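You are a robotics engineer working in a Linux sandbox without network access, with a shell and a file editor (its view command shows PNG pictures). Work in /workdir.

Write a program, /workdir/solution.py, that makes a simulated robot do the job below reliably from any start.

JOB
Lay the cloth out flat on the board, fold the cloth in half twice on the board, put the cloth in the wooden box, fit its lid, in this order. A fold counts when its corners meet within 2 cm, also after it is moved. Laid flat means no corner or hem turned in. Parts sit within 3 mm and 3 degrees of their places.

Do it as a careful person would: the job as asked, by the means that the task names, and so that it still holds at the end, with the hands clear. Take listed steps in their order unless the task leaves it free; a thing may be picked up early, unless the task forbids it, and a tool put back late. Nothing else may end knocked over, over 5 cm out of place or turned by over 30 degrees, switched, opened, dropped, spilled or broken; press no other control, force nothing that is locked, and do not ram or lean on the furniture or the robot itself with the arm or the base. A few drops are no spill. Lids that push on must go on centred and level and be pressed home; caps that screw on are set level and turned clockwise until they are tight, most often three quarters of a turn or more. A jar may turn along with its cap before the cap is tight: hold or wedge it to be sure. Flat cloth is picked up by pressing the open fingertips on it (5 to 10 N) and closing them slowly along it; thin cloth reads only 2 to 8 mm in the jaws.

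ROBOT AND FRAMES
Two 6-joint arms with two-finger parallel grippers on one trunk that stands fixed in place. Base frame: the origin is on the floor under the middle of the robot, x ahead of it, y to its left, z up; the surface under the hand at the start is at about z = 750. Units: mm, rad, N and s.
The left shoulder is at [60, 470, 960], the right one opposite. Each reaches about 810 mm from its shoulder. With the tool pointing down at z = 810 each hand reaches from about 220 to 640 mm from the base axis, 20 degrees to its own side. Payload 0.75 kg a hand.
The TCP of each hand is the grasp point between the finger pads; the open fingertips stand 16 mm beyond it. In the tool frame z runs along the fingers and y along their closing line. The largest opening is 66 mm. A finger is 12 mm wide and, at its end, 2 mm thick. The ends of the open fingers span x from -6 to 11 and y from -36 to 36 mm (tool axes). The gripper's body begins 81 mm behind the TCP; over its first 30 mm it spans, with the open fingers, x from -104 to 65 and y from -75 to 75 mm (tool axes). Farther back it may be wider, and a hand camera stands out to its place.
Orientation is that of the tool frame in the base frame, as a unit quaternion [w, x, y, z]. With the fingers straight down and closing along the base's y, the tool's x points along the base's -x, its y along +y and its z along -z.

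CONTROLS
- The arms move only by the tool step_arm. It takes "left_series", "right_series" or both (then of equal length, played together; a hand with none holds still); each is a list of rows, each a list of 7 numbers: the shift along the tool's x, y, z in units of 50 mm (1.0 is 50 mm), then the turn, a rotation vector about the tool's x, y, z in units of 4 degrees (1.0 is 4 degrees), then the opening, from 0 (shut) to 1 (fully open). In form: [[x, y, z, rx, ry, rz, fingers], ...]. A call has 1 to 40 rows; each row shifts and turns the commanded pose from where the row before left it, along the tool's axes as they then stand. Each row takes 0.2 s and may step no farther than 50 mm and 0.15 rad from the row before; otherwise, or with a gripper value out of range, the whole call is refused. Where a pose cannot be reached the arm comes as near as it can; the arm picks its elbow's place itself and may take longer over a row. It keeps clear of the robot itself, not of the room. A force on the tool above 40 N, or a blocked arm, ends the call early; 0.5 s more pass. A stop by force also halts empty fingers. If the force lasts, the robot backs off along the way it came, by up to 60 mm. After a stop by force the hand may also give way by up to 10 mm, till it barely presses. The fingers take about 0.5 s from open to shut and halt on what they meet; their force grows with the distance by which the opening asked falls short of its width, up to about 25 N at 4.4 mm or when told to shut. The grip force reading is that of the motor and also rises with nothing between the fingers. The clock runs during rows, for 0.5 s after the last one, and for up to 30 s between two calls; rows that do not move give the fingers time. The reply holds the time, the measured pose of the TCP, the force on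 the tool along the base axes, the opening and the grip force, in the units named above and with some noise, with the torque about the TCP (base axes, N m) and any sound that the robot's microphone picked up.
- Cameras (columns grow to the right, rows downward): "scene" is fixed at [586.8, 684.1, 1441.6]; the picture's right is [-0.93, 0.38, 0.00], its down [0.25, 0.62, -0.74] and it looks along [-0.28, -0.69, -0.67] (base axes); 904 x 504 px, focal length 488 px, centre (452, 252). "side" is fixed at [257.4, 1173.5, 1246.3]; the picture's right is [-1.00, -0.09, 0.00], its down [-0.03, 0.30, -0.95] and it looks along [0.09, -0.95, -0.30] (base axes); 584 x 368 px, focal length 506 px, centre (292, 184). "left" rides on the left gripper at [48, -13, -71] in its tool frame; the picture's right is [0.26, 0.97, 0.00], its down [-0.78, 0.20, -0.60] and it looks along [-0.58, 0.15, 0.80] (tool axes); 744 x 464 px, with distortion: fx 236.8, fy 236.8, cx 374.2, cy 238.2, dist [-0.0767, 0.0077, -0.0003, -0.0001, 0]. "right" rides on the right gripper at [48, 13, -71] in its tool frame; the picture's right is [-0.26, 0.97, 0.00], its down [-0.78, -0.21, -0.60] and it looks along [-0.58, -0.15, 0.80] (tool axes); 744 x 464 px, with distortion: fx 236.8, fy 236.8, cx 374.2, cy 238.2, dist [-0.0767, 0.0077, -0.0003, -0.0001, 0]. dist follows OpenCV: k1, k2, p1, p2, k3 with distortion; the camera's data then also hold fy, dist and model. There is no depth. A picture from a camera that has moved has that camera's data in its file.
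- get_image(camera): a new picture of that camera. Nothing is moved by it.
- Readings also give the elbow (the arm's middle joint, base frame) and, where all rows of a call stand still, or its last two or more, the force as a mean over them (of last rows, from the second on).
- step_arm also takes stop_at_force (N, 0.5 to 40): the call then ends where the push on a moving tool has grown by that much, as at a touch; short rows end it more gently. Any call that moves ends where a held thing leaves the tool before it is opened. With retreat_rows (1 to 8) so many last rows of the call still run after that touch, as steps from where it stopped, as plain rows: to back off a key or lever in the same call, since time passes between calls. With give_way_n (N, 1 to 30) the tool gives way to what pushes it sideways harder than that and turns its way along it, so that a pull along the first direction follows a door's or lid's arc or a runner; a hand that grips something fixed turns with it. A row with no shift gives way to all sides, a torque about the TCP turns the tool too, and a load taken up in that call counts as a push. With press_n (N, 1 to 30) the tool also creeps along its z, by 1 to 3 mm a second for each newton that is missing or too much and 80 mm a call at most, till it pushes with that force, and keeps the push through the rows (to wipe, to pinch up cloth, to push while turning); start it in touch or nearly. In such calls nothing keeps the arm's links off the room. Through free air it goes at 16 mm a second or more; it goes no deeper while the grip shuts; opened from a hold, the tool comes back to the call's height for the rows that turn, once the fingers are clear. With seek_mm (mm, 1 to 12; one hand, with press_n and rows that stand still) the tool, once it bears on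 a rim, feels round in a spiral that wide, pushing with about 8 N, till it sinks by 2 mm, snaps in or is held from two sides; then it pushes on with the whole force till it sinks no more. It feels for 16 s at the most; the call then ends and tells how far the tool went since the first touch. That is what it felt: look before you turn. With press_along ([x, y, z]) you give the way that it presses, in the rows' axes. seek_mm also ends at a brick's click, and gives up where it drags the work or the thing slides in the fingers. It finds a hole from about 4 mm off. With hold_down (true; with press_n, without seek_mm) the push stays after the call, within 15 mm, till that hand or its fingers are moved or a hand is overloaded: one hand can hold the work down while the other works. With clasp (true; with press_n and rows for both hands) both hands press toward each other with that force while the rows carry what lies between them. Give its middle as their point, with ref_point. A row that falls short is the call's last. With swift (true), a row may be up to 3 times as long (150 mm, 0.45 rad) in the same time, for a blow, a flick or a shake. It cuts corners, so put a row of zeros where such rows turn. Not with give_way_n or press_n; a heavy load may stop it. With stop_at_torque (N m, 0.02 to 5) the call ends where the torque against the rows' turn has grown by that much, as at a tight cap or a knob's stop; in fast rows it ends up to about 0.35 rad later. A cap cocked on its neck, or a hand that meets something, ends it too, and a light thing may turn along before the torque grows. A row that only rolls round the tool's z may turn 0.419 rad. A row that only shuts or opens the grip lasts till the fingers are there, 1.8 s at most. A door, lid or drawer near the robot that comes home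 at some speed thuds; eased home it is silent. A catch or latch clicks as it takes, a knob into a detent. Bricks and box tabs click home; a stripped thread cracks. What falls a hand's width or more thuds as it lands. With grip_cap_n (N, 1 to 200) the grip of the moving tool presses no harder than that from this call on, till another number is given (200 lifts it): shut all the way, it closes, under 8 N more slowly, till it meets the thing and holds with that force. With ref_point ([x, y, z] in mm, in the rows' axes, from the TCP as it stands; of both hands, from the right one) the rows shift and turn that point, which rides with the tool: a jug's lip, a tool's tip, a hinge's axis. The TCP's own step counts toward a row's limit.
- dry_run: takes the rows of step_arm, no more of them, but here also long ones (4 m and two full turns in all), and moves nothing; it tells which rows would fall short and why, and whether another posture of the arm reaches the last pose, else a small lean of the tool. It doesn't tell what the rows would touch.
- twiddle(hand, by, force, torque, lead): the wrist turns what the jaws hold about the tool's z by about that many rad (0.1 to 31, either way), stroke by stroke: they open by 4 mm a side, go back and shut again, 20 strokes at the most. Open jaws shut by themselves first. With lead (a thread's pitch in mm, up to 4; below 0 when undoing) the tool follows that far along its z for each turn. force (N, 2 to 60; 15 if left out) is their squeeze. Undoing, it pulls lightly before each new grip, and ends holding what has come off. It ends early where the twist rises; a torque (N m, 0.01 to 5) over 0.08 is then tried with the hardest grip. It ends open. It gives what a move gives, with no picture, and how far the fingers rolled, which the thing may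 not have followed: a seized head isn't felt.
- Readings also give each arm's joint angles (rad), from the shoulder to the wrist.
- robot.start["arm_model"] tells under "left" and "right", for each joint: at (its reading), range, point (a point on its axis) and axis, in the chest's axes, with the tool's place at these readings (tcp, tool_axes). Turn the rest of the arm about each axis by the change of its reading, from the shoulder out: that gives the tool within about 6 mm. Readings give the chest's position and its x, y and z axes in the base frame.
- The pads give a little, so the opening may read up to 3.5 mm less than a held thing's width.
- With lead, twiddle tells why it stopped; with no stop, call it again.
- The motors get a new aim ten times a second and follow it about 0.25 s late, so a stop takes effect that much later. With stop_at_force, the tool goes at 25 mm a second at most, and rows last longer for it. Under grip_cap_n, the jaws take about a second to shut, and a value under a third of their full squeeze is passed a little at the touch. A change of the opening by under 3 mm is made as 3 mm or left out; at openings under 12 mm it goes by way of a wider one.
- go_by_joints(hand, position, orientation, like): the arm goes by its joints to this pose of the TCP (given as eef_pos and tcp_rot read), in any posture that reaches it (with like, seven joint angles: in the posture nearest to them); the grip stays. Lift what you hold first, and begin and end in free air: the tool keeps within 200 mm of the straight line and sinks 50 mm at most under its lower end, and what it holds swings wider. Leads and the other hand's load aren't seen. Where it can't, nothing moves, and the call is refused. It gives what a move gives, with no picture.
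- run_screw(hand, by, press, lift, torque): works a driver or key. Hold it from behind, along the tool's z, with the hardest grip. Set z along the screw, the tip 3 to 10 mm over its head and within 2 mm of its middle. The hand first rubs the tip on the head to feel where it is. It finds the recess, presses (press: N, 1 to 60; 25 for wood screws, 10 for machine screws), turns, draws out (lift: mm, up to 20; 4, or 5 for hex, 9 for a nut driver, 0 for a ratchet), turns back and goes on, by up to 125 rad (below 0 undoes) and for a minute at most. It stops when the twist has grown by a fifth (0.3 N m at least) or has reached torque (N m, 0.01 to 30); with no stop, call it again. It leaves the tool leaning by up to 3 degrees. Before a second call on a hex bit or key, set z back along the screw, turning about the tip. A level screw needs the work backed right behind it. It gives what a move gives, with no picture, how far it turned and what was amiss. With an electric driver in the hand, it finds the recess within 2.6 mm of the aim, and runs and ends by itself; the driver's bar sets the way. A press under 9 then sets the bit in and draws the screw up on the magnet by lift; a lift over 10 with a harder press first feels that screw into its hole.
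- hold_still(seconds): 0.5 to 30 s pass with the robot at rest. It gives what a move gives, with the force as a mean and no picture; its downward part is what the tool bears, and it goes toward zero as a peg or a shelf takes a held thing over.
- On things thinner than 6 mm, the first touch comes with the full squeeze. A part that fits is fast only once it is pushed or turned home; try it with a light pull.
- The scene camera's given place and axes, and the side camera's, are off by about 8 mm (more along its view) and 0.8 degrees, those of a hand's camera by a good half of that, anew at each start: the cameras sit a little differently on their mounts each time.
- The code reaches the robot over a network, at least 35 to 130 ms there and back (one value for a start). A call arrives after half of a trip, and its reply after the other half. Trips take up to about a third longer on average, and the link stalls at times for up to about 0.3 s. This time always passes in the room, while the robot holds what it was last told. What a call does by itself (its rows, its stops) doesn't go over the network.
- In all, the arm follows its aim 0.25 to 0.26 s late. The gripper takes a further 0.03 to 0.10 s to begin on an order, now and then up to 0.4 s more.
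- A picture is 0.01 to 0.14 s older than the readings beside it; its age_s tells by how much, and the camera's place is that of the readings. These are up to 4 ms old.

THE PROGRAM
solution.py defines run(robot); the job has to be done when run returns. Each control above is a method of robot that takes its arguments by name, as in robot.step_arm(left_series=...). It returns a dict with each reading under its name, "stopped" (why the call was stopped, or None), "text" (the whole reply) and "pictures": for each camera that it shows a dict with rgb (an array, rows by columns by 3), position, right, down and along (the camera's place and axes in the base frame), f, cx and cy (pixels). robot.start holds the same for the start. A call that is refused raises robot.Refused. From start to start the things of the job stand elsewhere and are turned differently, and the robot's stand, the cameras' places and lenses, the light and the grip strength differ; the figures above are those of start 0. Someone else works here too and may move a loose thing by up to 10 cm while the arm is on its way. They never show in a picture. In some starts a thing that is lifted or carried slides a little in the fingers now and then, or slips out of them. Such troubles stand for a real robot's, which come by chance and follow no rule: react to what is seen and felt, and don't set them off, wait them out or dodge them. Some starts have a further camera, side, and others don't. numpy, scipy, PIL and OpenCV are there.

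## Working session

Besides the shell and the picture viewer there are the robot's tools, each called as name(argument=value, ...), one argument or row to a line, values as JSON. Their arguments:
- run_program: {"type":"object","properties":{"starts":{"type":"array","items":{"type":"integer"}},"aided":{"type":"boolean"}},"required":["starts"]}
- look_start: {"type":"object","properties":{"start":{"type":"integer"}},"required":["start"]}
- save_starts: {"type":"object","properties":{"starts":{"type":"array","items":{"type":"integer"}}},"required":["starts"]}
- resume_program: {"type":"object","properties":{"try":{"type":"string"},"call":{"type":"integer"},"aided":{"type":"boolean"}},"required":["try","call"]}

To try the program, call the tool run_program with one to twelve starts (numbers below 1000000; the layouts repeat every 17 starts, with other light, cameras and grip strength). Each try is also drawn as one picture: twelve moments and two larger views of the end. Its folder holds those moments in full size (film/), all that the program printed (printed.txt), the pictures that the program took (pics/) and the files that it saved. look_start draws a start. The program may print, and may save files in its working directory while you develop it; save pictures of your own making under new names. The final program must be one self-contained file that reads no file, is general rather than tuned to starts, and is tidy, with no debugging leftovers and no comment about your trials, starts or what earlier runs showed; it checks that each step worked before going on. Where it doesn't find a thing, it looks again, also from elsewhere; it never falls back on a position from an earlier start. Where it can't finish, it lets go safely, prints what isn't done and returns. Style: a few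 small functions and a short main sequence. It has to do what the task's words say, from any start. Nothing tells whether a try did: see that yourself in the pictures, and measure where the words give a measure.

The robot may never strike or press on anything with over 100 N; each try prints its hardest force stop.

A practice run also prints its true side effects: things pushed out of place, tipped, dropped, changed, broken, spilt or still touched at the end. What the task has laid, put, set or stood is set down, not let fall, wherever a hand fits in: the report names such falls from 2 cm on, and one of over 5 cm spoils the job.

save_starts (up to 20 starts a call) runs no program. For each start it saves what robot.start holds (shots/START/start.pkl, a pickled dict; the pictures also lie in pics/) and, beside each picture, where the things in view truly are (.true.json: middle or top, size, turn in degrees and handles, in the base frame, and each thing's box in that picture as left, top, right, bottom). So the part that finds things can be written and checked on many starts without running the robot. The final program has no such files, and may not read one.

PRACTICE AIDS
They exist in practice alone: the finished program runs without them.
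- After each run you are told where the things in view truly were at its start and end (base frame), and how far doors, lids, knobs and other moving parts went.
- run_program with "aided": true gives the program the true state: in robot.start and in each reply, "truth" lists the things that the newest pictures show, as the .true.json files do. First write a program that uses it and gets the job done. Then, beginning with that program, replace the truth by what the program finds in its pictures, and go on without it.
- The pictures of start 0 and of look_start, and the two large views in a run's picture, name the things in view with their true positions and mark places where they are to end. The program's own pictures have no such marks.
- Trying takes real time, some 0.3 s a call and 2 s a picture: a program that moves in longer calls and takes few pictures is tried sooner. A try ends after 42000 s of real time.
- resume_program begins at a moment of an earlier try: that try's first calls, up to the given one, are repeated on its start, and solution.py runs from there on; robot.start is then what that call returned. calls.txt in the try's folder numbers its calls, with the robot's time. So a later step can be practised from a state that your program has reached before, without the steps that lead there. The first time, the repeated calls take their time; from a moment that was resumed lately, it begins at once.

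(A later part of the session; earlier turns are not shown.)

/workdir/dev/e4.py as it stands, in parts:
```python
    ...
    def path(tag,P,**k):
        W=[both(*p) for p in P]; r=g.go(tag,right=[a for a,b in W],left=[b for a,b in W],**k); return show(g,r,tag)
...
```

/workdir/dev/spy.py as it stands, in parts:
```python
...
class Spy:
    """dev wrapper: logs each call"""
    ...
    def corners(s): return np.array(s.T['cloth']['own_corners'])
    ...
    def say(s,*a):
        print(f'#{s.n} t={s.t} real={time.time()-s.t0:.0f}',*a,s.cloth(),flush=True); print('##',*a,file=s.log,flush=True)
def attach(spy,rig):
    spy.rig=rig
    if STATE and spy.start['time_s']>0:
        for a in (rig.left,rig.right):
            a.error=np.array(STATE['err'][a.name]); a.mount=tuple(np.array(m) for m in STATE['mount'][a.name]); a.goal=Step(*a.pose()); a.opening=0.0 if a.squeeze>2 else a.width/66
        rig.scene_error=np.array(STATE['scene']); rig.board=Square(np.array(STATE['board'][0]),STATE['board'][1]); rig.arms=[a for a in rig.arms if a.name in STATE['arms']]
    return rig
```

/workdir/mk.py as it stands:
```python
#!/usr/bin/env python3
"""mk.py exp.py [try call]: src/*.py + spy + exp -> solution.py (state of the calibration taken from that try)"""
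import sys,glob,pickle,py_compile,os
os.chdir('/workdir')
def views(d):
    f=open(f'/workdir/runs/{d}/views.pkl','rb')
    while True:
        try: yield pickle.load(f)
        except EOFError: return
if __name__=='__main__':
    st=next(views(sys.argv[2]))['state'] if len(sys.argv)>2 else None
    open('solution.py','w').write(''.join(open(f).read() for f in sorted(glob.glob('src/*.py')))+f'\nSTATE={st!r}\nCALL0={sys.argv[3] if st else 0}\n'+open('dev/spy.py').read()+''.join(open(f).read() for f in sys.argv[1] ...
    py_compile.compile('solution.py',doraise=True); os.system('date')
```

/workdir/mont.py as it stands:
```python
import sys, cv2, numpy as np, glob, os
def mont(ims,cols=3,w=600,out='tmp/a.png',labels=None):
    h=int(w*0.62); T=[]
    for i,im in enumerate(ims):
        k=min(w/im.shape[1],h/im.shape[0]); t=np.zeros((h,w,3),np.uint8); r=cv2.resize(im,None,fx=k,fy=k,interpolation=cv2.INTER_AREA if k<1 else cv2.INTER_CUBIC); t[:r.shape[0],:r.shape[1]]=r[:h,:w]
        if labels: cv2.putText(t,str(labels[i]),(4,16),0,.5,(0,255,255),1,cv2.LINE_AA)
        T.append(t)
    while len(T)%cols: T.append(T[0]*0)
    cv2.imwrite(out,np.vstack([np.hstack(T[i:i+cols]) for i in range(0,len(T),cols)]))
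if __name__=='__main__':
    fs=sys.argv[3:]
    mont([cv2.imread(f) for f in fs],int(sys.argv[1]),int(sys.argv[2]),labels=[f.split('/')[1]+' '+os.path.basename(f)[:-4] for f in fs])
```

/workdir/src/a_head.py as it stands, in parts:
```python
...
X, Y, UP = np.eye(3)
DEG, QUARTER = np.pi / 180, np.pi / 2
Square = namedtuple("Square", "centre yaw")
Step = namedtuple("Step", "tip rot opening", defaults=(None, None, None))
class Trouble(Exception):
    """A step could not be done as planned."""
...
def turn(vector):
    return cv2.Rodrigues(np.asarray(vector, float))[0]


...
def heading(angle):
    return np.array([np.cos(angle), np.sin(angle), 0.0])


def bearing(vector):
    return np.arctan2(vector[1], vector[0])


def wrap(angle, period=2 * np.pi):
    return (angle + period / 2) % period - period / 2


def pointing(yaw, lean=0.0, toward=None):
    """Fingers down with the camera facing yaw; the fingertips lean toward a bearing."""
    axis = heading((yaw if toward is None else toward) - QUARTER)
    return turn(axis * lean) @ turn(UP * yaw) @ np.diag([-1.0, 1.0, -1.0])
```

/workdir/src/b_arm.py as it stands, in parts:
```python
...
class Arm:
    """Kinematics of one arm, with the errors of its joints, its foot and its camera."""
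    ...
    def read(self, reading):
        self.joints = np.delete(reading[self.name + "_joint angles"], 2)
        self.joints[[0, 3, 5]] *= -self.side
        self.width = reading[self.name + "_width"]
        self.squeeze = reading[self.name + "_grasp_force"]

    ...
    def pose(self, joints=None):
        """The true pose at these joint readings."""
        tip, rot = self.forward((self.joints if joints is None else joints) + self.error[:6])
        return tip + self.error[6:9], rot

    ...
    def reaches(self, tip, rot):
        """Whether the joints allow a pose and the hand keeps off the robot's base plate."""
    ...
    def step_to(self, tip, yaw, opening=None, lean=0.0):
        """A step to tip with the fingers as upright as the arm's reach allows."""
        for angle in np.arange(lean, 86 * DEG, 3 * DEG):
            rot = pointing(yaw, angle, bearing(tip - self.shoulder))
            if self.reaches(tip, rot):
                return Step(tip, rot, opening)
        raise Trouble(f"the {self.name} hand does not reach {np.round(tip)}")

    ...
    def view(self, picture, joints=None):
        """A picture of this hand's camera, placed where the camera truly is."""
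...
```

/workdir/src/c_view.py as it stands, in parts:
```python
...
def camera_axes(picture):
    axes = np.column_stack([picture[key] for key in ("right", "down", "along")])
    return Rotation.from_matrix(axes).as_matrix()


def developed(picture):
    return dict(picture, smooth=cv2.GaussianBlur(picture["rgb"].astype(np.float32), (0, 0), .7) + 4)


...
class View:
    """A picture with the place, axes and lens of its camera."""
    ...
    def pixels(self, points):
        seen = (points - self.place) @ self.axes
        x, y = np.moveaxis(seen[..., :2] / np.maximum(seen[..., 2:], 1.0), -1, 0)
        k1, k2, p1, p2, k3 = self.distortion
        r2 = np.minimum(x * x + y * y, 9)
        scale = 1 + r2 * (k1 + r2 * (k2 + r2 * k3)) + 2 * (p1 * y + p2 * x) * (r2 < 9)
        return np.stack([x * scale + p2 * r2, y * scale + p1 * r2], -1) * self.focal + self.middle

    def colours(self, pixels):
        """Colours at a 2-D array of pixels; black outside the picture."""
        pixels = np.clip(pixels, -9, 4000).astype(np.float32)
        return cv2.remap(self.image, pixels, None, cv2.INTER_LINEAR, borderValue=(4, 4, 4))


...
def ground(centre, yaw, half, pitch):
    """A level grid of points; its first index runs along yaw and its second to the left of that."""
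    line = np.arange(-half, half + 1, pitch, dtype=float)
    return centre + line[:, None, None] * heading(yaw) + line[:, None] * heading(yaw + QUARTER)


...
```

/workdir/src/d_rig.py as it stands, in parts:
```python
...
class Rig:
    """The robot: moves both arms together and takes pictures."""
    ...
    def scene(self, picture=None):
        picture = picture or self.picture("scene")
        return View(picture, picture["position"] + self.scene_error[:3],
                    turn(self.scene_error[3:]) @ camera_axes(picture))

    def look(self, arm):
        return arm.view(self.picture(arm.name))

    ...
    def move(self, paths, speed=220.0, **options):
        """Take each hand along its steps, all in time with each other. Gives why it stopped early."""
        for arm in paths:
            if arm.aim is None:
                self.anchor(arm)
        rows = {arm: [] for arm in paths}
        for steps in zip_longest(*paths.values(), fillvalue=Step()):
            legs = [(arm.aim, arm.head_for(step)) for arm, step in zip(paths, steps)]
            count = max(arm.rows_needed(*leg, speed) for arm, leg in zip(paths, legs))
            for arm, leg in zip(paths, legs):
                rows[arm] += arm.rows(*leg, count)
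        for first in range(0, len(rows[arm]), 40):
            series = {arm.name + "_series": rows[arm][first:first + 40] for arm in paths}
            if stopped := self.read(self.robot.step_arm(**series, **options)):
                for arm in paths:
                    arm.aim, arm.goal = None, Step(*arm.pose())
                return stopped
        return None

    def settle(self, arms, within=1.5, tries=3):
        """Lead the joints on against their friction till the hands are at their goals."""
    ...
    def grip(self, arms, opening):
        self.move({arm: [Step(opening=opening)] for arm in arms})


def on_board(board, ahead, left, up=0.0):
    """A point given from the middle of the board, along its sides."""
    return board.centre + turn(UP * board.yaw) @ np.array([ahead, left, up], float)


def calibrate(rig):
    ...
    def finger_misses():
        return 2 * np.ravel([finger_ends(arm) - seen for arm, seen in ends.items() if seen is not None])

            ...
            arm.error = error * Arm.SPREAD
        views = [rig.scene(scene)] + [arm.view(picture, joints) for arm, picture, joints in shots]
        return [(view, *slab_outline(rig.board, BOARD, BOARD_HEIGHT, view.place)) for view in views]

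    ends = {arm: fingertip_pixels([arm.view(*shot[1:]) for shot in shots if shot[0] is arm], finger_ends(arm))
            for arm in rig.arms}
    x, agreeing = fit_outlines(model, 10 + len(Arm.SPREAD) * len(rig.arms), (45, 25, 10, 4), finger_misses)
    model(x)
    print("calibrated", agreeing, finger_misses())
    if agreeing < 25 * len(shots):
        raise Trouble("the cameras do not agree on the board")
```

View /workdir/tmp/a.png

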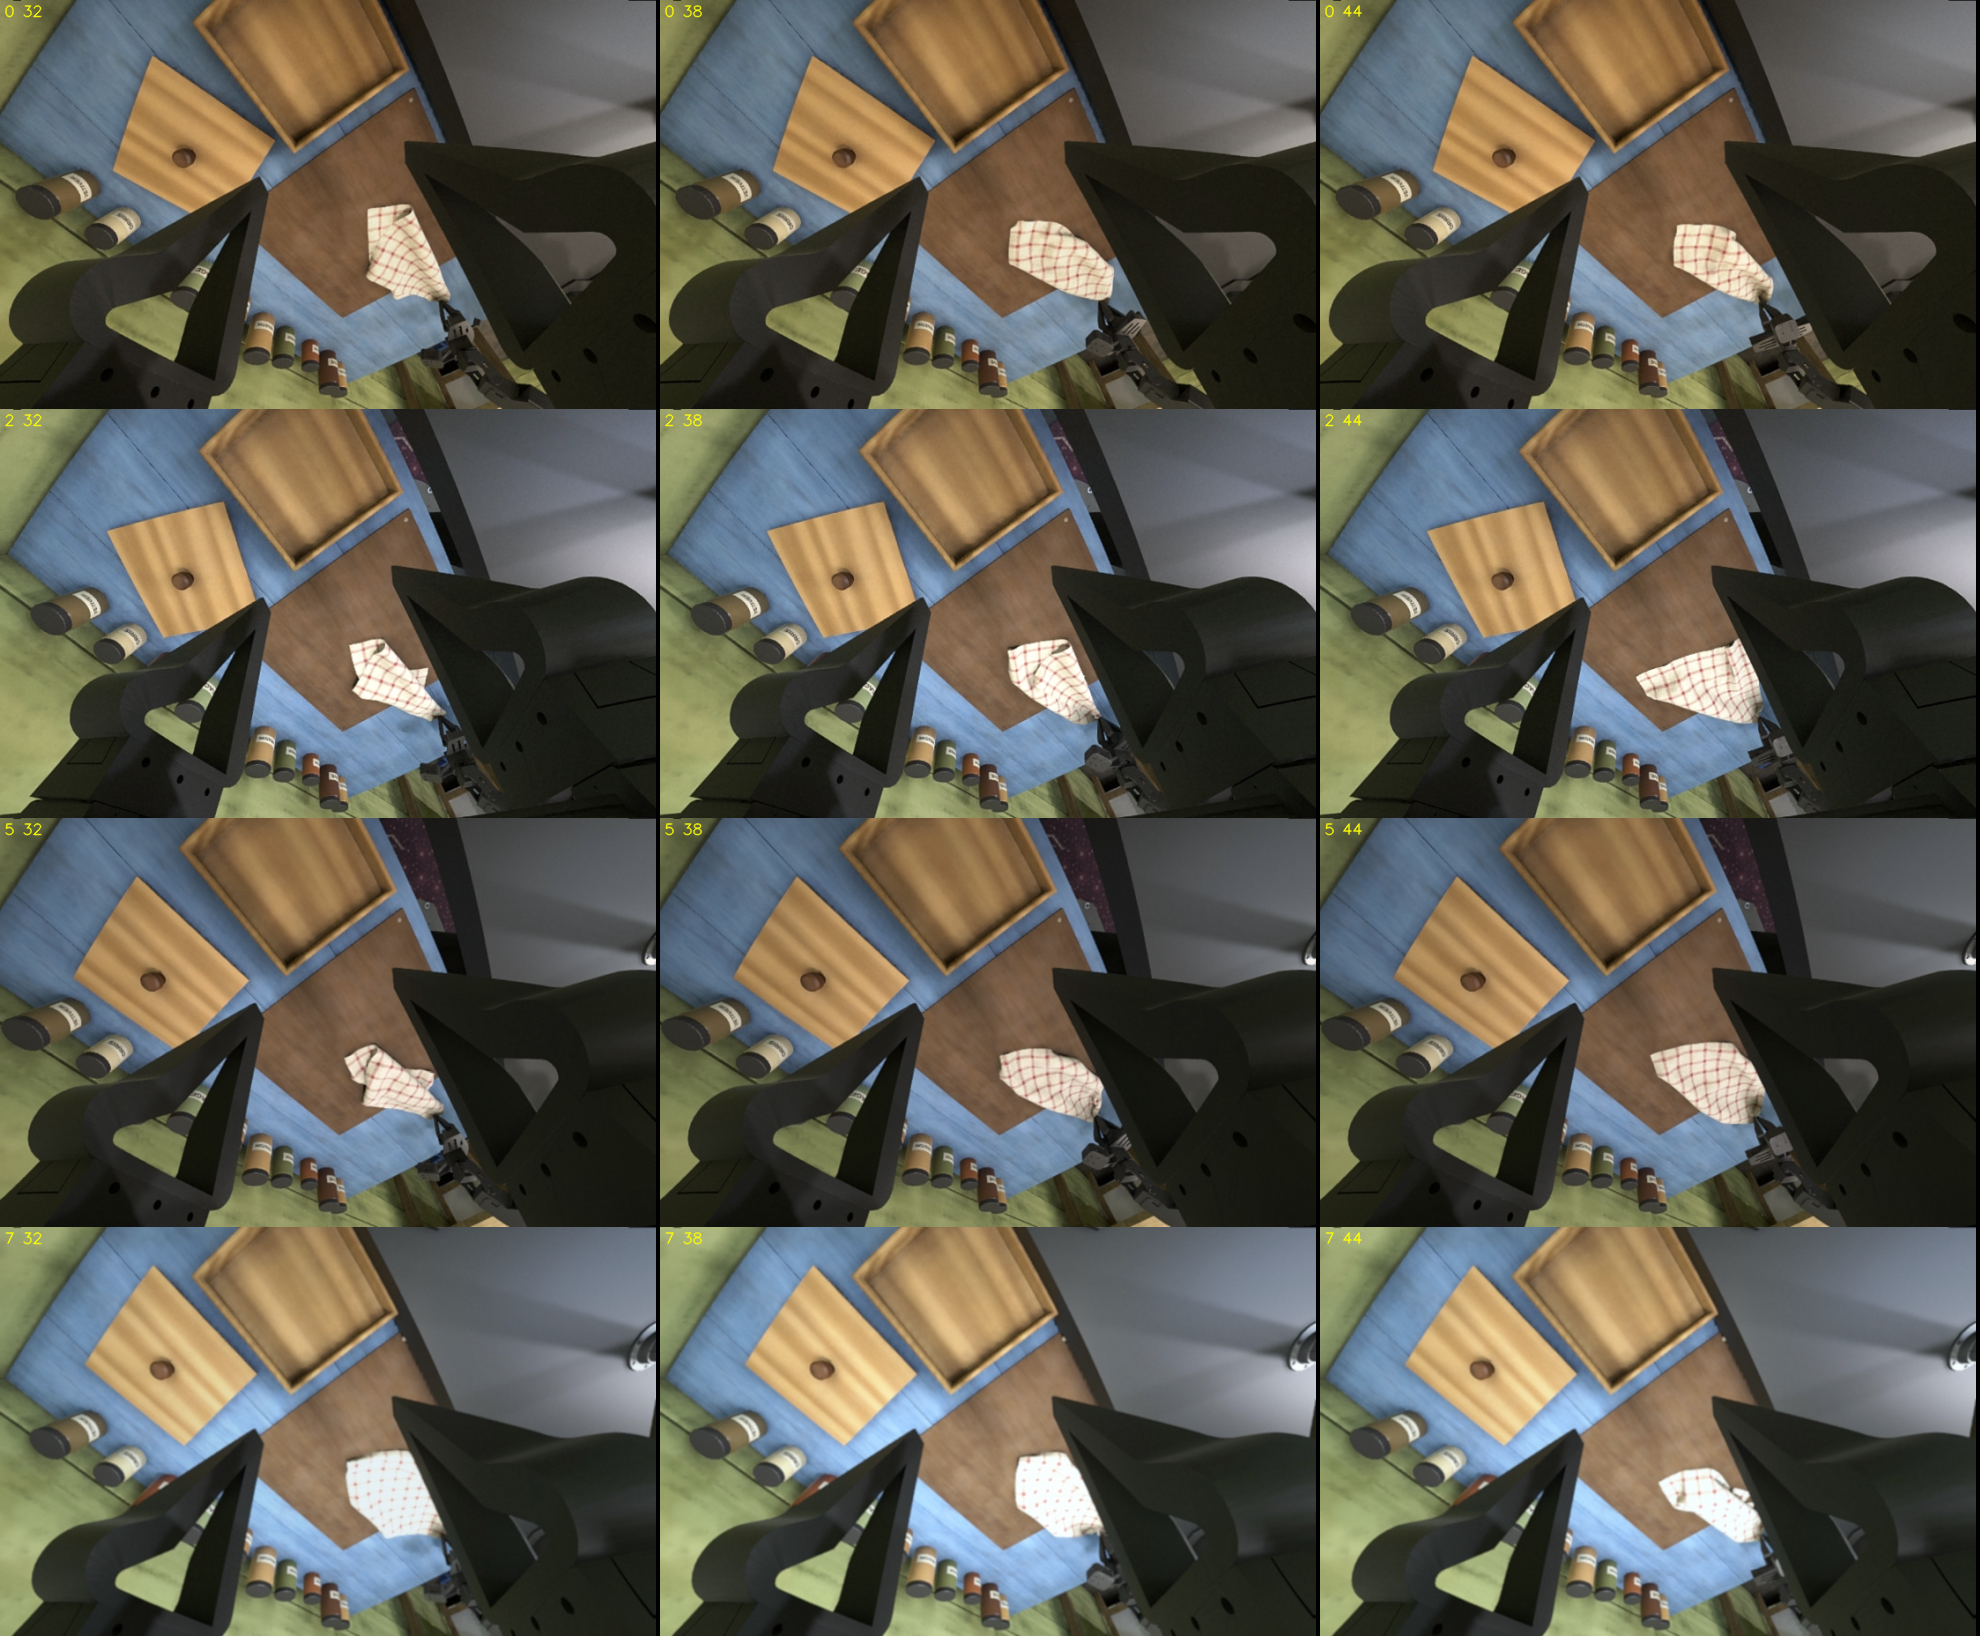

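```bash
cd /workdir && cat > dev/off.py <<'E'
"""offline helpers: load src + rebuild views"""
import sys,glob; sys.path.insert(0,'/workdir')
import mk
from mont import mont
exec(''.join(open(f).read() for f in sorted(glob.glob('/workdir/src/*.py'))))
np.set_printoptions(precision=1,suppress=True,linewidth=200)
def arm_of(v,name):
    a=Arm.__new__(Arm); a.name=name; a.side=1 if name=='left' else -1; a.shoulder=np.array([60.,470*a.side,960]); s=v['state']
    a.error=np.array(s['err'][name]); a.mount=tuple(np.array(m) for m in s['mount'][name]); a.joints=v['q'][name]; a.width=v['w'][name]; return a
def pic_of(v):
    p=dict(v['pic']); p['rgb']=cv2.imdecode(p['rgb'],1); return developed(p)
def view_of(v):
    p=pic_of(v)
    if v['cam']=='scene':
        e=np.array(v['state']['scene']); return View(p,p['position']+e[:3],turn(e[3:])@camera_axes(p))
    return arm_of(v,v['cam']).view(p)
def board_of(v): b=v['state']['board']; return Square(np.array(b[0]),b[1])
def corners_of(v):
    T=v['T']; return np.array(T['cloth']['own_corners'])+board_of(v).centre-np.array(T['board']['top'])
def bgr(c): return np.ascontiguousarray(np.clip(c,0,255).astype(np.uint8)[...,::-1])
E
cat > tmp/v1.py <<'E'
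exec(open('/workdir/dev/off.py').read())
ims=[];L=[]
for s in (0,1,2,3,5,6,7,8,9,11,13,16):
    v=[v for v in mk.views(f'008_start{s}') if v['cam']=='left'][0]
    V=view_of(v); c=corners_of(v); cen=np.array(v['T']['cloth']['centre']); cen[2]=board_of(v).centre[2]-4
    G=ground(cen,0,170,.8); im=bgr(V.colours(V.pixels(G)))
    for i,p in enumerate(c):
        q=((p-cen)[:2]+170)/.8; cv2.putText(im,str(i),(int(q[1])-4,int(q[0])+4),0,.5,(0,160,0),2)
    ims.append(im); L.append(s)
mont(ims,4,690,labels=L)
a=cv2.imread('tmp/a.png'); a=np.hstack([a[:,i*690:i*690+430] for i in range(4)]); cv2.imwrite('tmp/a.png',a)
E
python3 tmp/v1.py
```

```text
(no output)
```

View /workdir/tmp/a.png

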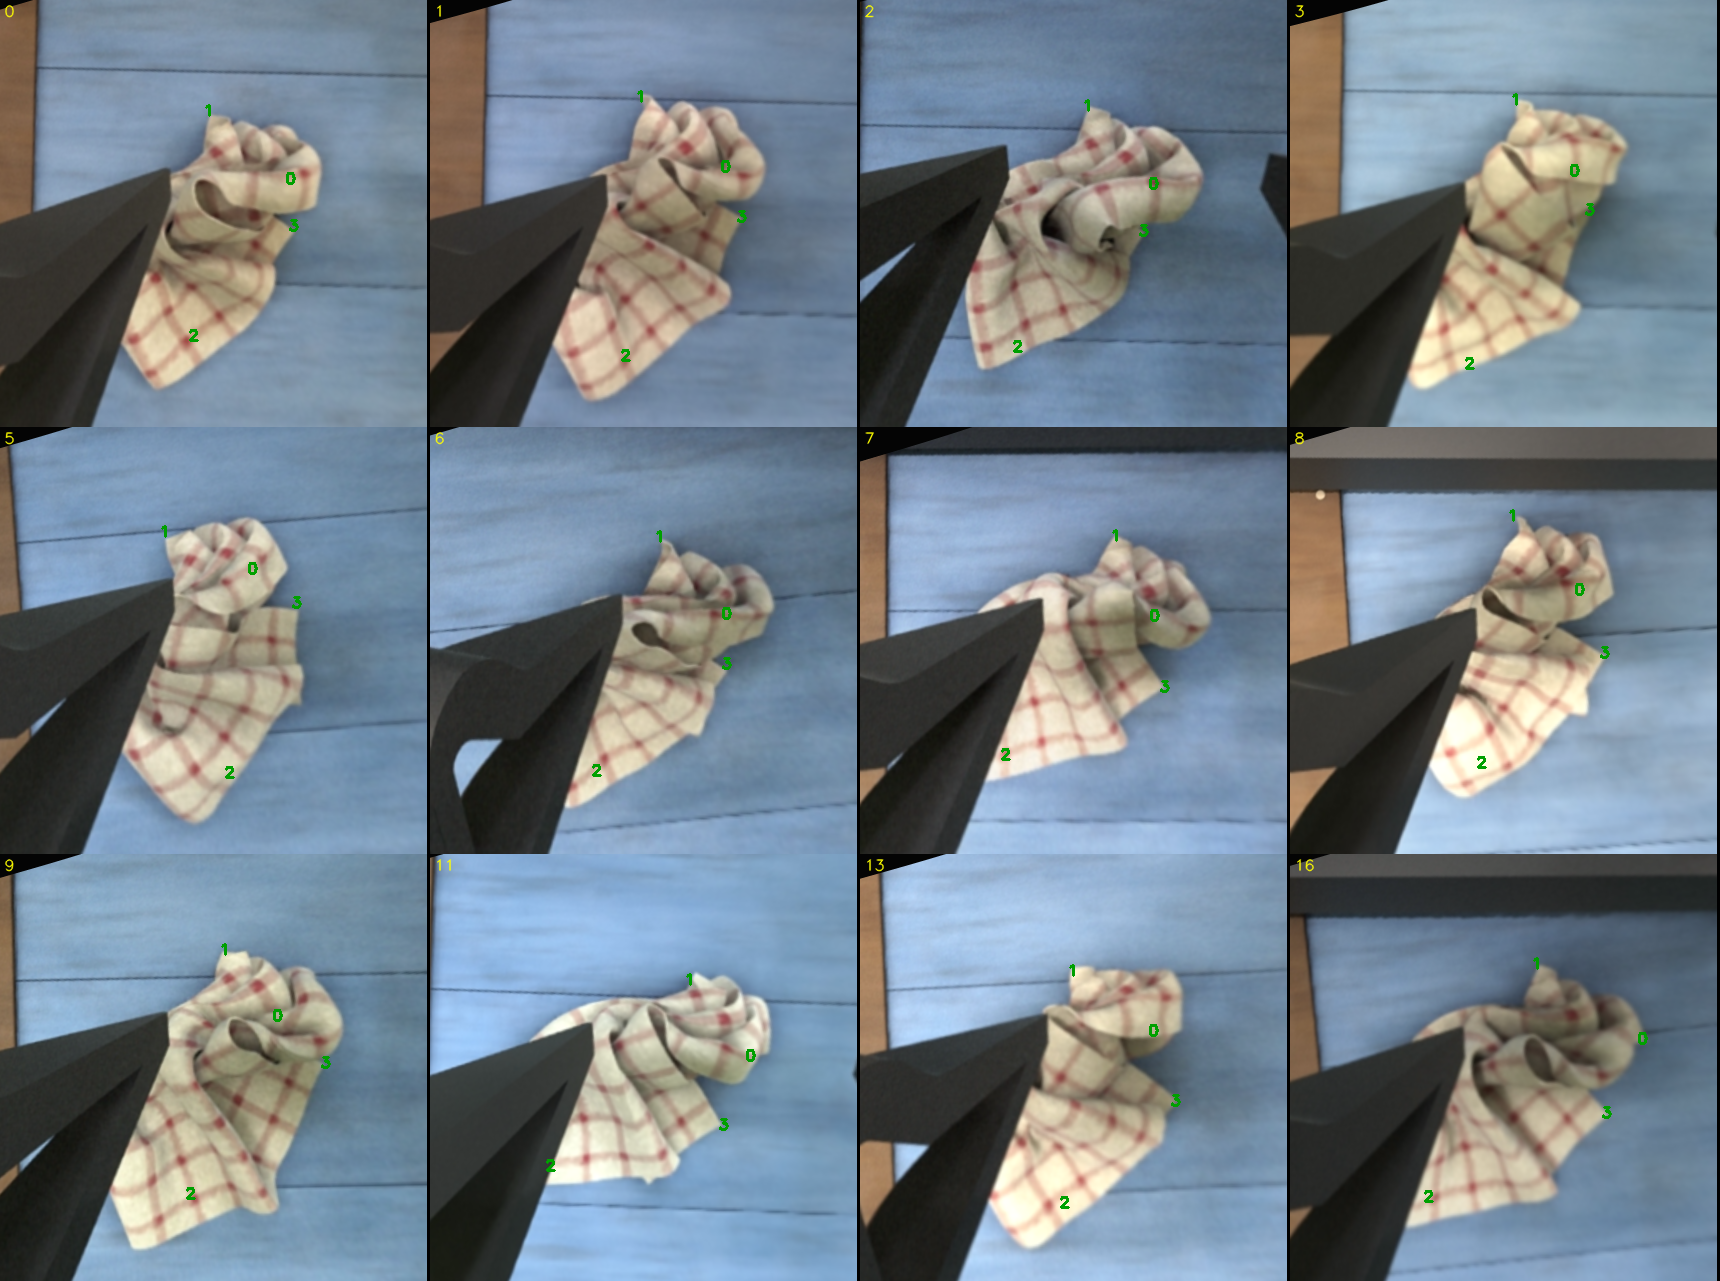

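```bash
cd /workdir && cat >> dev/off.py <<'E'
def tiles(ims,cols,labels=None,k=1,out='/workdir/tmp/a.png'):
    ims=[cv2.resize(i,None,fx=k,fy=k,interpolation=cv2.INTER_AREA if k<1 else cv2.INTER_LINEAR) for i in ims]
    if labels:
        for i,l in zip(ims,labels): cv2.putText(i,str(l),(3,14),0,.45,(0,255,255),1,cv2.LINE_AA)
    while len(ims)%cols: ims.append(ims[0]*0)
    cv2.imwrite(out,np.vstack([np.hstack(ims[i:i+cols]) for i in range(0,len(ims),cols)]))
E
cat > tmp/v1.py <<'E'
exec(open('/workdir/dev/off.py').read())
ims=[];L=[]
for s in (0,2,5,7,9,11,13,16):
  for v in [v for v in mk.views(f'008_start{s}') if v['cam']=='right'][1::2]:
    V=view_of(v); c=corners_of(v); cen=on_board(board_of(v),-20,130)
    G=ground(cen,0,230,1.7); im=bgr(V.colours(V.pixels(G)))
    for i,p in enumerate(c):
        q=((p-cen)[:2]+230)/1.7; cv2.putText(im,str(i),(int(q[1])-4,int(q[0])+4),0,.4,(0,160,0),2)
    ims.append(im[35:-35]); L.append(s)
tiles(ims,6,L)
E
python3 tmp/v1.py
```

```text
(no output)
```

View /workdir/tmp/a.png

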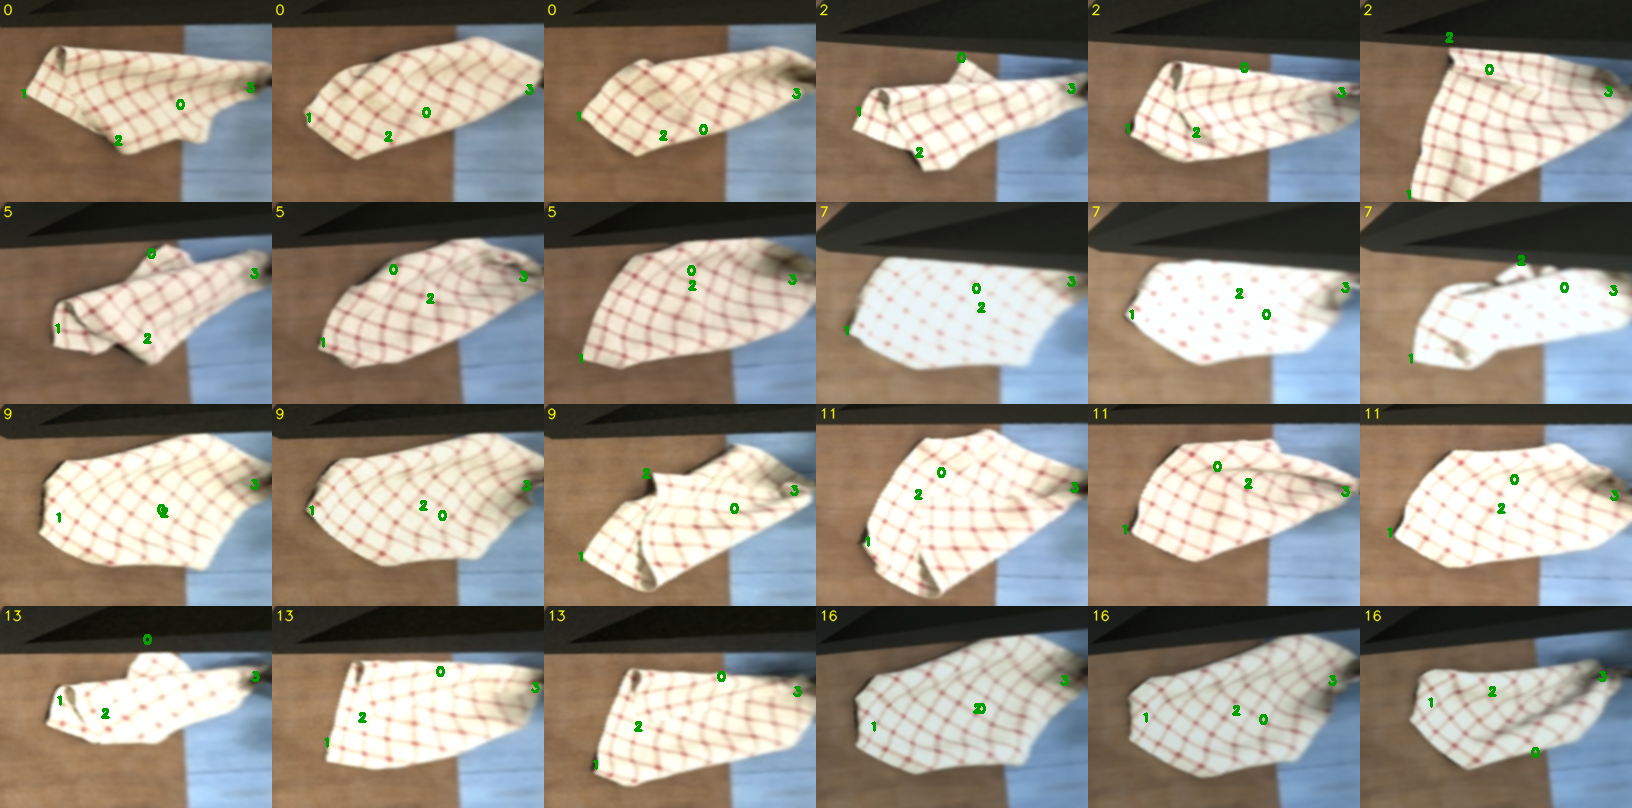

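```bash
cd /workdir && for s in 0 1 2 3 5 6 7 8 9 11 13 16; do echo "== $s"; grep -v cloth runs/008_start$s/log.txt | grep -B4 -A2 "## pinched" | paste -sd' ' | sed -e 's/  */ /g' -e 's/lag=\[[^]]*\]//g' -e 's/xpinch//g' | cut -c1-420; done
```

```text
== 0
26  t=36.1 l [472.7 328.3 743.1] e=[ 2.3 -1.7 9.9]  F=[-8.5, 2.7, 24.6] w=35.4 g=0.1 27  t=42.3 l [475.5 320.8 743.6] e=[ 5.1 -9.3 10.4]  F=[-3.5, -1.7, 21.4] w=3.3 g=7.6 ## pinched [(3.3, 7.6)] 28 t=47.0 l [ 424.6 -168.4 1157.2] e=[ 0.5 0.3 -12. ]  F=[-0.1, 1.0, 1.5] w=2.7 g=6.6
== 1
26  t=35.8 l [476.4 246.6 739.3] e=[ 2.2 -1.2 10.6]  F=[-6.2, 2.8, 21.1] w=36.2 g=0.5 27 /grip t=41.4 l [479.2 244.9 739.1] e=[ 5. -2.9 10.4]  F=[-2.1, 0.9, 20.0] w=8.3 g=3.0 ## pinched [(8.3, 3.0)]
== 2
26  t=35.0 l [448.6 387.7 731.9] e=[ 2.9 -1.6 9.8]  F=[-5.5, 1.9, 26.0] w=35.3 g=0.0 27 /grip t=36.6 l [450.5 379.6 732. ] e=[ 4.9 -9.7 9.9]  F=[-2.6, -3.1, 22.8] w=2.3 g=25.4 ## pinched [(2.3, 25.4)] 28 t=41.4 l [ 443.8 -129.2 1144.7] e=[ -0. -1.4 -13.5]  F=[1.3, -2.7, 2.2] w=1.9 g=24.7
== 3
28  t=36.9 l [496.5 246.4 746.3] e=[ 3.2 -2.9 13.5]  F=[-7.2, 4.7, 13.2] w=35.3 g=0.1 29 /grip t=38.5 l [497.5 243.1 746.8] e=[ 4.2 -6.2 14. ]  F=[-3.8, 1.7, 13.7] w=7.0 g=15.9 ## pinched [(7.0, 15.9)]
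== 5
26  t=38.0 l [418.3 339.8 737.8] e=[ 6.1 -2.1 9.6]  F=[-8.0, 3.4, 29.2] w=35.0 g=0.0 27 /grip t=39.0 l [421.1 336. 738.6] e=[ 9. -5.9 10.4]  F=[0.2, -1.0, 23.6] w=2.4 g=33.4 ## pinched [(2.4, 33.4)] 28 t=44.2 l [ 462.9 -173.8 1144.6] e=[ 1.5 -1. -19.7]  F=[-7.8, 12.3, -3.6] w=1.9 g=33.2
== 6
26  t=34.9 l [380.4 348.5 747.7] e=[ 3.6 -0.8 10.6]  F=[-8.0, 3.7, 32.6] w=35.5 g=0.0 27  t=41.1 l [382.2 342. 747.8] e=[ 5.4 -7.4 10.6]  F=[-4.4, -1.3, 26.9] w=2.0 g=13.5 ## pinched [(2.0, 13.5)]
== 7
26  t=35.6 l [363.7 347.7 749.6] e=[2.7 0.6 7.3]  F=[-6.1, 2.6, 29.2] w=36.0 g=0.1 27 /grip t=41.2 l [365.5 344. 749.6] e=[ 4.4 -3.1 7.3]  F=[-2.2, -2.4, 25.1] w=3.1 g=5.7 ## pinched [(3.1, 5.7)] 28 t=45.8 l [ 390.9 -158.3 1163.8] e=[ 0.3 -0.4 -14.5]  F=[-2.8, 6.0, -0.5] w=2.8 g=5.3
== 8
29 go_by_joints /grip/anchor t=36.7 l [309.9 373.1 730. ] e=[0. 0. 0.]  F=[2.0, 0.3, 9.4] w=36.0 g=0.0 30 /grip t=37.6 l [310.3 371.6 730.5] e=[ 0.4 -1.5 0.6]  F=[0.6, -1.1, 10.0] w=0.0 g=21.3 ## pinched [(0.0, 21.3)] 31 t=42.4 l [ 409.3 -103.5 1140.7] e=[ 3.1 0.6 -11.4]  F=[0.9, -0.1, 1.3] w=0.0 g=21.3
== 9
26  t=36.5 l [399.6 368.6 749. ] e=[ 4.6 -1.6 10.9]  F=[-4.6, 1.3, 29.4] w=36.4 g=0.2 27 /grip t=42.1 l [402.2 367.1 749.4] e=[ 7.1 -3.1 11.3]  F=[-3.7, -0.2, 26.1] w=3.6 g=6.0 ## pinched [(3.6, 6.0)] 28 t=47.3 l [ 423.3 -158.2 1158.4] e=[ 2.7 -0.7 -15.7]  F=[-7.5, 12.6, -5.2] w=2.7 g=3.4
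== 11
28  t=37.5 l [477.1 349.9 748.3] e=[ 4.5 -2.5 11.4]  F=[-3.9, 1.0, 15.0] w=35.9 g=0.0 29 /grip t=39.2 l [478.1 347.1 748.3] e=[ 5.5 -5.4 11.4]  F=[-1.9, -0.1, 13.5] w=2.4 g=21.8 ## pinched [(2.4, 21.8)] 30 t=44.4 l [ 448.8 -170.7 1158.8] e=[ -0.6 -1.1 -14.1]  F=[-6.3, 7.5, -2.5] w=2.2 g=22.2
== 13
28  t=36.3 l [423.8 315.2 738.9] e=[ 9.2 -5.1 12.8]  F=[-8.2, 3.8, 22.0] w=35.6 g=0.1 29 /grip t=41.9 l [426.2 309.1 738.8] e=[ 11.6 -11.2 12.6]  F=[-1.1, -1.5, 15.7] w=5.0 g=5.9 ## pinched [(5.0, 5.9)] 30 t=47.1 l [ 439.7 -189.8 1154.4] e=[ 1.4 -1.7 -7.8]  F=[-0.4, -1.5, 2.3] w=1.3 g=30.4
== 16
28 go_by_joints /anchor t=36.6 l [332.9 409.3 735.8] e=[ 0.4 -0.1 0.5]  F=[-1.0, 0.5, 7.1] w=36.0 g=0.2 29  t=38.7 l [332.6 407.9 735.8] e=[ 0.1 -1.5 0.5]  F=[-0.5, -0.6, 13.0] w=2.5 g=17.0 ## pinched [(2.5, 17.0)] 30 t=43.6 l [ 424.3 -92.2 1144.4] e=[ 0.2 -0. -15.5]  F=[2.3, -3.2, 4.2] w=2.4 g=17.2
```

```bash
cd /workdir && tail -8 runs/006_start0/calls.txt | cut -c1-200; tail -c 1500 runs/006_start0/printed.txt; python3 - <<'E'
import mk
v=next(mk.views('008_start0'))
for k,t in v['T'].items():
    if k in('cloth','board') or 'box' in k or 'lid' in k: print(t)
print(v['T'].keys(), v['state']['board'])
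E
```

```text
93 119.5 s step_arm
94 119.5 s get_image
95 119.6 s get_image
96 121.5 s step_arm
97 121.5 s get_image
98 121.6 s get_image
99 121.7 s get_image
100 121.8 s get_image
7] w=0.0 g=19.3
    left pos=[408.5 138.1 865.4] err=[-73.5  19.4  85.3] rerr=[ 1.8  3.5 -0.6] F=[-5.7, 4.6, 0.6] w=0.0 g=20.0
   cloth f2 [[222.0, -184.0, 752.0], [496.0, -161.0, 751.0], [496.0, 137.0, 751.0], [197.0, 121.0, 751.0]] 0.91 780.0 [348.0, -26.0, 754.0]
   cloth {'centre': [348.0, -26.0, 754.0], 'top_z': 780.0, 'own_corners': [[222.0, -184.0, 752.0], [496.0, -161.0, 751.0], [496.0, 137.0, 751.0], [197.0, 121.0, 751.0]], 'lies_open': 0.91}
[open] t=119.5 real=52 stop=None pics=[]
    right pos=[ 480.6 -148.4  815.9] err=[-1.4 -5.7 35.8] rerr=[-0.7  1.1  0.2] F=[-0.6, -0.7, 0.1] w=52.8 g=0.0
    left pos=[409.3 137.2 864.9] err=[-72.7  18.5  84.8] rerr=[ 1.7  3.4 -0.6] F=[0.4, 0.2, 0.3] w=53.1 g=0.1
   cloth  [[222.0, -184.0, 752.0], [496.0, -161.0, 751.0], [496.0, 137.0, 751.0], [197.0, 121.0, 751.0]] 0.91 780.0 [348.0, -26.0, 754.0]
   cloth {'centre': [348.0, -26.0, 754.0], 'top_z': 780.0, 'own_corners': [[222.0, -184.0, 752.0], [496.0, -161.0, 751.0], [496.0, 137.0, 751.0], [197.0, 121.0, 751.0]], 'lies_open': 0.91}
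[up] t=121.5 real=54 stop=None pics=[]
    right pos=[ 436.8 -273.9  983.3] err=[ 6.8  0.1 33.3] rerr=[-0.7  1.  -0.1] F=[6.7, 2.2, 0.6] w=65.7 g=0.0
    left pos=[ 374.2  225.7 1033.5] err=[-55.8   9.7  83.5] rerr=[ 1.2  3.4 -0.2] F=[6.9, -4.3, 1.8] w=65.7 g=0.0
   cloth {'centre': [348.0, -26.0, 754.0], 'top_z': 780.0, 'own_corners': [[222.0, -184.0, 752.0], [496.0, -161.0, 751.0], [496.0, 137.0, 751.0], [197.0, 121.0, 751.0]], 'lies_open': 0.91}
{'name': 'cloth', 'centre': [456.0, 279.0, 765.0], 'corners': [[419.0, 360.0, 745.0], [372.0, 281.0, 751.0], [490.0, 192.0, 757.0], [586.0, 238.0, 751.0]], 'top_z': 820.0, 'own_corners': [[426.0, 346.0, 745.0], [372.0, 281.0, 751.0], [552.0, 269.0, 745.0], [464.0, 349.0, 746.0]], 'lies_open': 0.23}
{'name': 'board', 'top': [398.0, -69.0, 750.0], 'size': [410.0, 410.0], 'yaw': -91.0}
{'name': 'cloth box', 'top': [301.0, -417.0, 750.0], 'size': [200.0, 200.0], 'yaw': -91.0}
{'name': 'wooden lid', 'centre': [562.0, -417.0, 766.0], 'size': [216.0, 216.0, 44.0], 'yaw': -73.0, 'tilt': 0, 'foot_top_z': [744.0, 788.0]}
{'name': 'wooden box', 'centre': [301.0, -417.0, 767.0], 'size': [216.0, 216.0, 45.0], 'yaw': -91.0, 'tilt': 0, 'foot_top_z': [744.0, 789.0]}
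dict_keys(['cloth', 'board', 'cloth box', 'wooden lid', 'wooden box', 'clove jar', 'myrrh jar', 'juniper jar', 'cassia jar', 'orris jar', 'sage jar', 'benzoin jar', 'vetiver jar', 'sandal jar', 'laurel jar']) [[401.4781999996439, -74.69669879224062, 749.2111444471907], -0.02241387362993176]
```

```bash
cd /workdir && python3 - <<'E'
import re
s=open('src/d_rig.py').read()
s=s.replace("""            if stopped := self.read(self.robot.step_arm(**series, **options)):
                for arm in paths:""","""            stopped = self.read(self.robot.step_arm(**series, **options))
            if stopped or "press_n" in options:
                for arm in paths:""")
s=s.replace('''    print("calibrated", agreeing, finger_misses())\n''','')
open('src/d_rig.py','w').write(s)
E
cat > dev/prim.py <<'E'
def pinch_pose(arm,tip,close,slack=20):
    """closing along the bearing close; least lean"""
    C=[]
    for lean,off,side in product(np.arange(0,40,3)*DEG,np.arange(-slack,slack+1,10)*DEG,(1,-1)):
        yaw=close+off+side*QUARTER
        C.append((lean+abs(off)*1.5+.3*abs(wrap(yaw-bearing(tip-arm.shoulder))),yaw,lean))
    for c,yaw,lean in sorted(C):
        R=pointing(yaw,lean)
        if all(arm.reaches(tip+UP*z,R) for z in(-5,60)): return R
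    raise Trouble(f'no pinch {arm.name} {tip}')
def yaw_of(R): return bearing(R[:,1])-QUARTER
def xpinch(rig,T,op=.55,press=6,rows=1):
    for a in T: a.lead=np.zeros(6)
    rig.move({a:[Step(p+UP*60,R,op)] for a,(p,R) in T.items()})
    rig.move({a:[Step(p+UP*15)] for a,(p,R) in T.items()},90); rig.settle(T,2.5,2)
    rig.move({a:[Step(p+UP*2)] for a,(p,R) in T.items()},60)
    down=np.mean([-R[2] for p,R in T.values()],0).tolist()
    rig.move({a:[Step()]*3+[Step(opening=o) for o in np.linspace(op,0,rows+1)[1:]] for a in T},press_n=press,press_along=down)
    rig.robot.say('pinched',[(a.width,a.squeeze,(a.pose()[0]-T[a][0]).round(1).tolist()) for a in T])
def overlook(rig,c=None):
    B=rig.board; c=B.centre if c is None else c
    rig.move({a:[a.step_to(a.goal.tip+UP*max(0,B.centre[2]+90-a.goal.tip[2]),yaw_of(a.goal.rot)),look_step(a,c)] for a in rig.arms})
    return [rig.look(a) for a in rig.arms]
def look_step(a,c):
    for back,lean in ((170,21),(200,25),(240,28),(280,31),(330,35)):
        for yaw in np.array([90,75,60])*-a.side*DEG:
            tip=c-heading(yaw)*back+UP*350; R=pointing(yaw,lean*DEG)@turn(UP*a.side*15*DEG)
            if a.reaches(tip,R): return Step(tip,R,1.)
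    raise Trouble('no look')
def true_corners(rig):
    s=rig.robot; return s.corners()+rig.board.centre-np.array(s.T['board']['top'])
E
cat > dev/e7.py <<'E'
def run(robot):
    spy=Spy(robot); rig=attach(spy,Rig(spy)); B=rig.board; L,R=rig.left,rig.right; z=B.centre[2]
    def far(): 
        c=true_corners(rig); c=c[np.argsort(c[:,0])]; c[:,2]=z; n,f=c[:2],c[2:]; return dict(zip((R,L),n[np.argsort(n[:,1])])),dict(zip((R,L),f[np.argsort(f[:,1])]))
    overlook(rig)
    n,f=far(); T={a:f[a]-X*16-Y*a.side*20 for a in f}
    xpinch(rig,{a:(p,pinch_pose(a,p,0)) for a,p in T.items()})
    mid=on_board(B,0,20)
    P=lambda a,s,h: a.step_to(mid+[135-s,a.side*130,h],-a.side*QUARTER)
    rig.move({a:[P(a,*k) for k in ((40,80),(160,250),(330,335))] for a in T}); spy.say('hang',L.width,L.squeeze,R.width,R.squeeze)
    rig.move({a:[P(a,*k) for k in ((310,290),(220,250),(135,200),(75,150),(35,100),(12,50),(0,8))] for a in T},150); spy.say('laid')
    rig.grip(T,.6); spy.say('open'); overlook(rig); rig.scene(); spy.say('flat')
    n,f=far(); T={a:f[a]-X*16-Y*a.side*20 for a in f}; G={a:n[a]+X*0-Y*a.side*20 for a in f}
    xpinch(rig,{a:(p,pinch_pose(a,p,0)) for a,p in T.items()},rows=5)
    rig.move({a:[a.step_to(T[a]+(G[a]-T[a])*s+UP*h,-a.side*QUARTER) for s,h in((.04,40),(.2,95),(.5,115),(.75,90),(.92,45),(1,14))] for a in T},150); rig.settle(T,3); spy.say('folded',L.width,L.squeeze,R.width,R.squeeze,L.pose()[0],R.pose()[0]); rig.look(L); rig.look(R); rig.scene()
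    rig.grip(T,.7); spy.say('open'); rig.look(L); rig.look(R); overlook(rig); rig.scene(); spy.say('fold1')
E
cat > /tmp/p.py <<'E'
s=open('/workdir/dev/spy.py').read()
s=s.replace("a.opening=0.0 if a.squeeze>2 else a.width/66","a.opening=0.0 if a.squeeze>2 else min(1.,a.width/66)")
open('/workdir/dev/spy.py','w').write(s)
E
python3 /tmp/p.py; ./mk.py dev/prim.py+dev/e7.py 008_start0 100
```

```text
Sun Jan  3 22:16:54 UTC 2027
```

resume_program(
  try="006_start0",
  call=100,
  aided=true,
)

```text
start 0: the program crashed; ended at 163 s after 28 calls; force stops 0; side effects: paste cloth is still touched; picture: runs/009_start0/film.png
truly, at the start (base frame, mm): cloth middle [456.0, 279.0, 765.0], its own corners [[426.0, 346.0, 745.0], [372.0, 281.0, 751.0], [552.0, 269.0, 745.0], [464.0, 349.0, 746.0]], 23% lying open; board top [398.0, -69.0, 750.0], turned -91.0 degrees; cloth box top [301.0, -417.0, 750.0], turned -91.0 degrees; wooden lid middle [562.0, -417.0, 766.0], turned -73.0 degrees; wooden box middle [301.0, -417.0, 767.0], turned -91.0 degrees
truly, at the end (base frame, mm): cloth middle [368.0, -32.0, 753.0], its own corners [[229.0, -202.0, 751.0], [494.0, -160.0, 751.0], [485.0, 134.0, 751.0], [206.0, 113.0, 753.0]], 93% lying open; board top [398.0, -69.0, 750.0], turned -91.0 degrees; cloth box top [301.0, -417.0, 750.0], turned -91.0 degrees; wooden lid middle [562.0, -417.0, 766.0], turned -73.0 degrees; laurel jar middle [770.0, -107.0, 782.0], turned -91.0 degrees; sage jar middle [760.0, -232.0, 791.0], turned -89.0 degrees; myrrh jar middle [768.0, 178.0, 782.0], turned -111.0 degrees; juniper jar middle [780.0, 77.0, 791.0], turned -103.0 degrees; benzoin jar middle [786.0, -8.0, 799.0], turned -74.0 degrees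; clove jar middle [770.0, 273.0, 799.0], turned -96.0 degrees; wooden box middle [301.0, -417.0, 767.0], turned -91.0 degrees; cassia jar middle [777.0, -320.0, 799.0], turned -110.0 degrees; sandal jar middle [790.0, 358.0, 791.0], turned -90.0 degrees; orris jar middle [775.0, -419.0, 782.0], turned -103.0 degrees
#113 t=138.3 real=26 pinched [(1.5, 0.5, [7.0, 4.2, 3.6]), (0.0, 19.7, [5.8, -4.1, -1.2])] [[228, -195, 757], [505, -158, 751], [497, 138, 751], [187, 112, 750]] open=0.96 top=777.0
#116 t=143.1 real=34 hang 0.0 19.1 0.0 20.1 [[227, -194, 758], [506, -161, 751], [498, 138, 751], [187, 111, 749]] open=0.96 top=778.0
#117 t=147.7 real=36 laid [[227, -194, 758], [506, -161, 751], [498, 138, 751], [187, 111, 749]] open=0.96 top=778.0
#118 t=149.5 real=38 open [[227, -195, 758], [503, -159, 751], [498, 138, 751], [187, 111, 749]] open=0.96 top=778.0
#122 t=152.1 real=41 flat [[227, -195, 758], [504, -160, 751], [498, 138, 751], [187, 111, 749]] open=0.96 top=778.0
#128 t=162.6 real=56 pinched [(2.4, 25.6, [2.0, -1.6, 3.7]), (2.4, 24.6, [1.2, -0.9, -1.2])] [[229, -202, 751], [494, -160, 751], [485, 134, 751], [206, 113, 753]] open=0.93 top=767.0
Traceback (most recent call last):
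  File "solution.py", line 500, in run
    rig.move({a:[a.step_to(T[a]+(G[a]-T[a])*s+UP*h,-a.side*QUARTER) for s,h in((.04,40),(.2,95),(.5,115),(.75,90),(.92,45),(1,14))] for a in T},150); rig.settle(T,3); spy.say('folded',L.width,L.squeeze,R.width,R.squeeze,L.pose()[0],R.pose()[0]); rig.look(L); rig.look(R); rig.scene()
                 ~~~~~~~~~^^^^^^^^^^^^^^^^^^^^^^^^^^^^^^^^^^^^^^^^^
  File "solution.py", line 127, in step_to
    raise Trouble(f"the {self.name} hand does not reach {np.round(tip)}")
<run_path>.Trouble: the left hand does not reach [214.  87. 794.]
```

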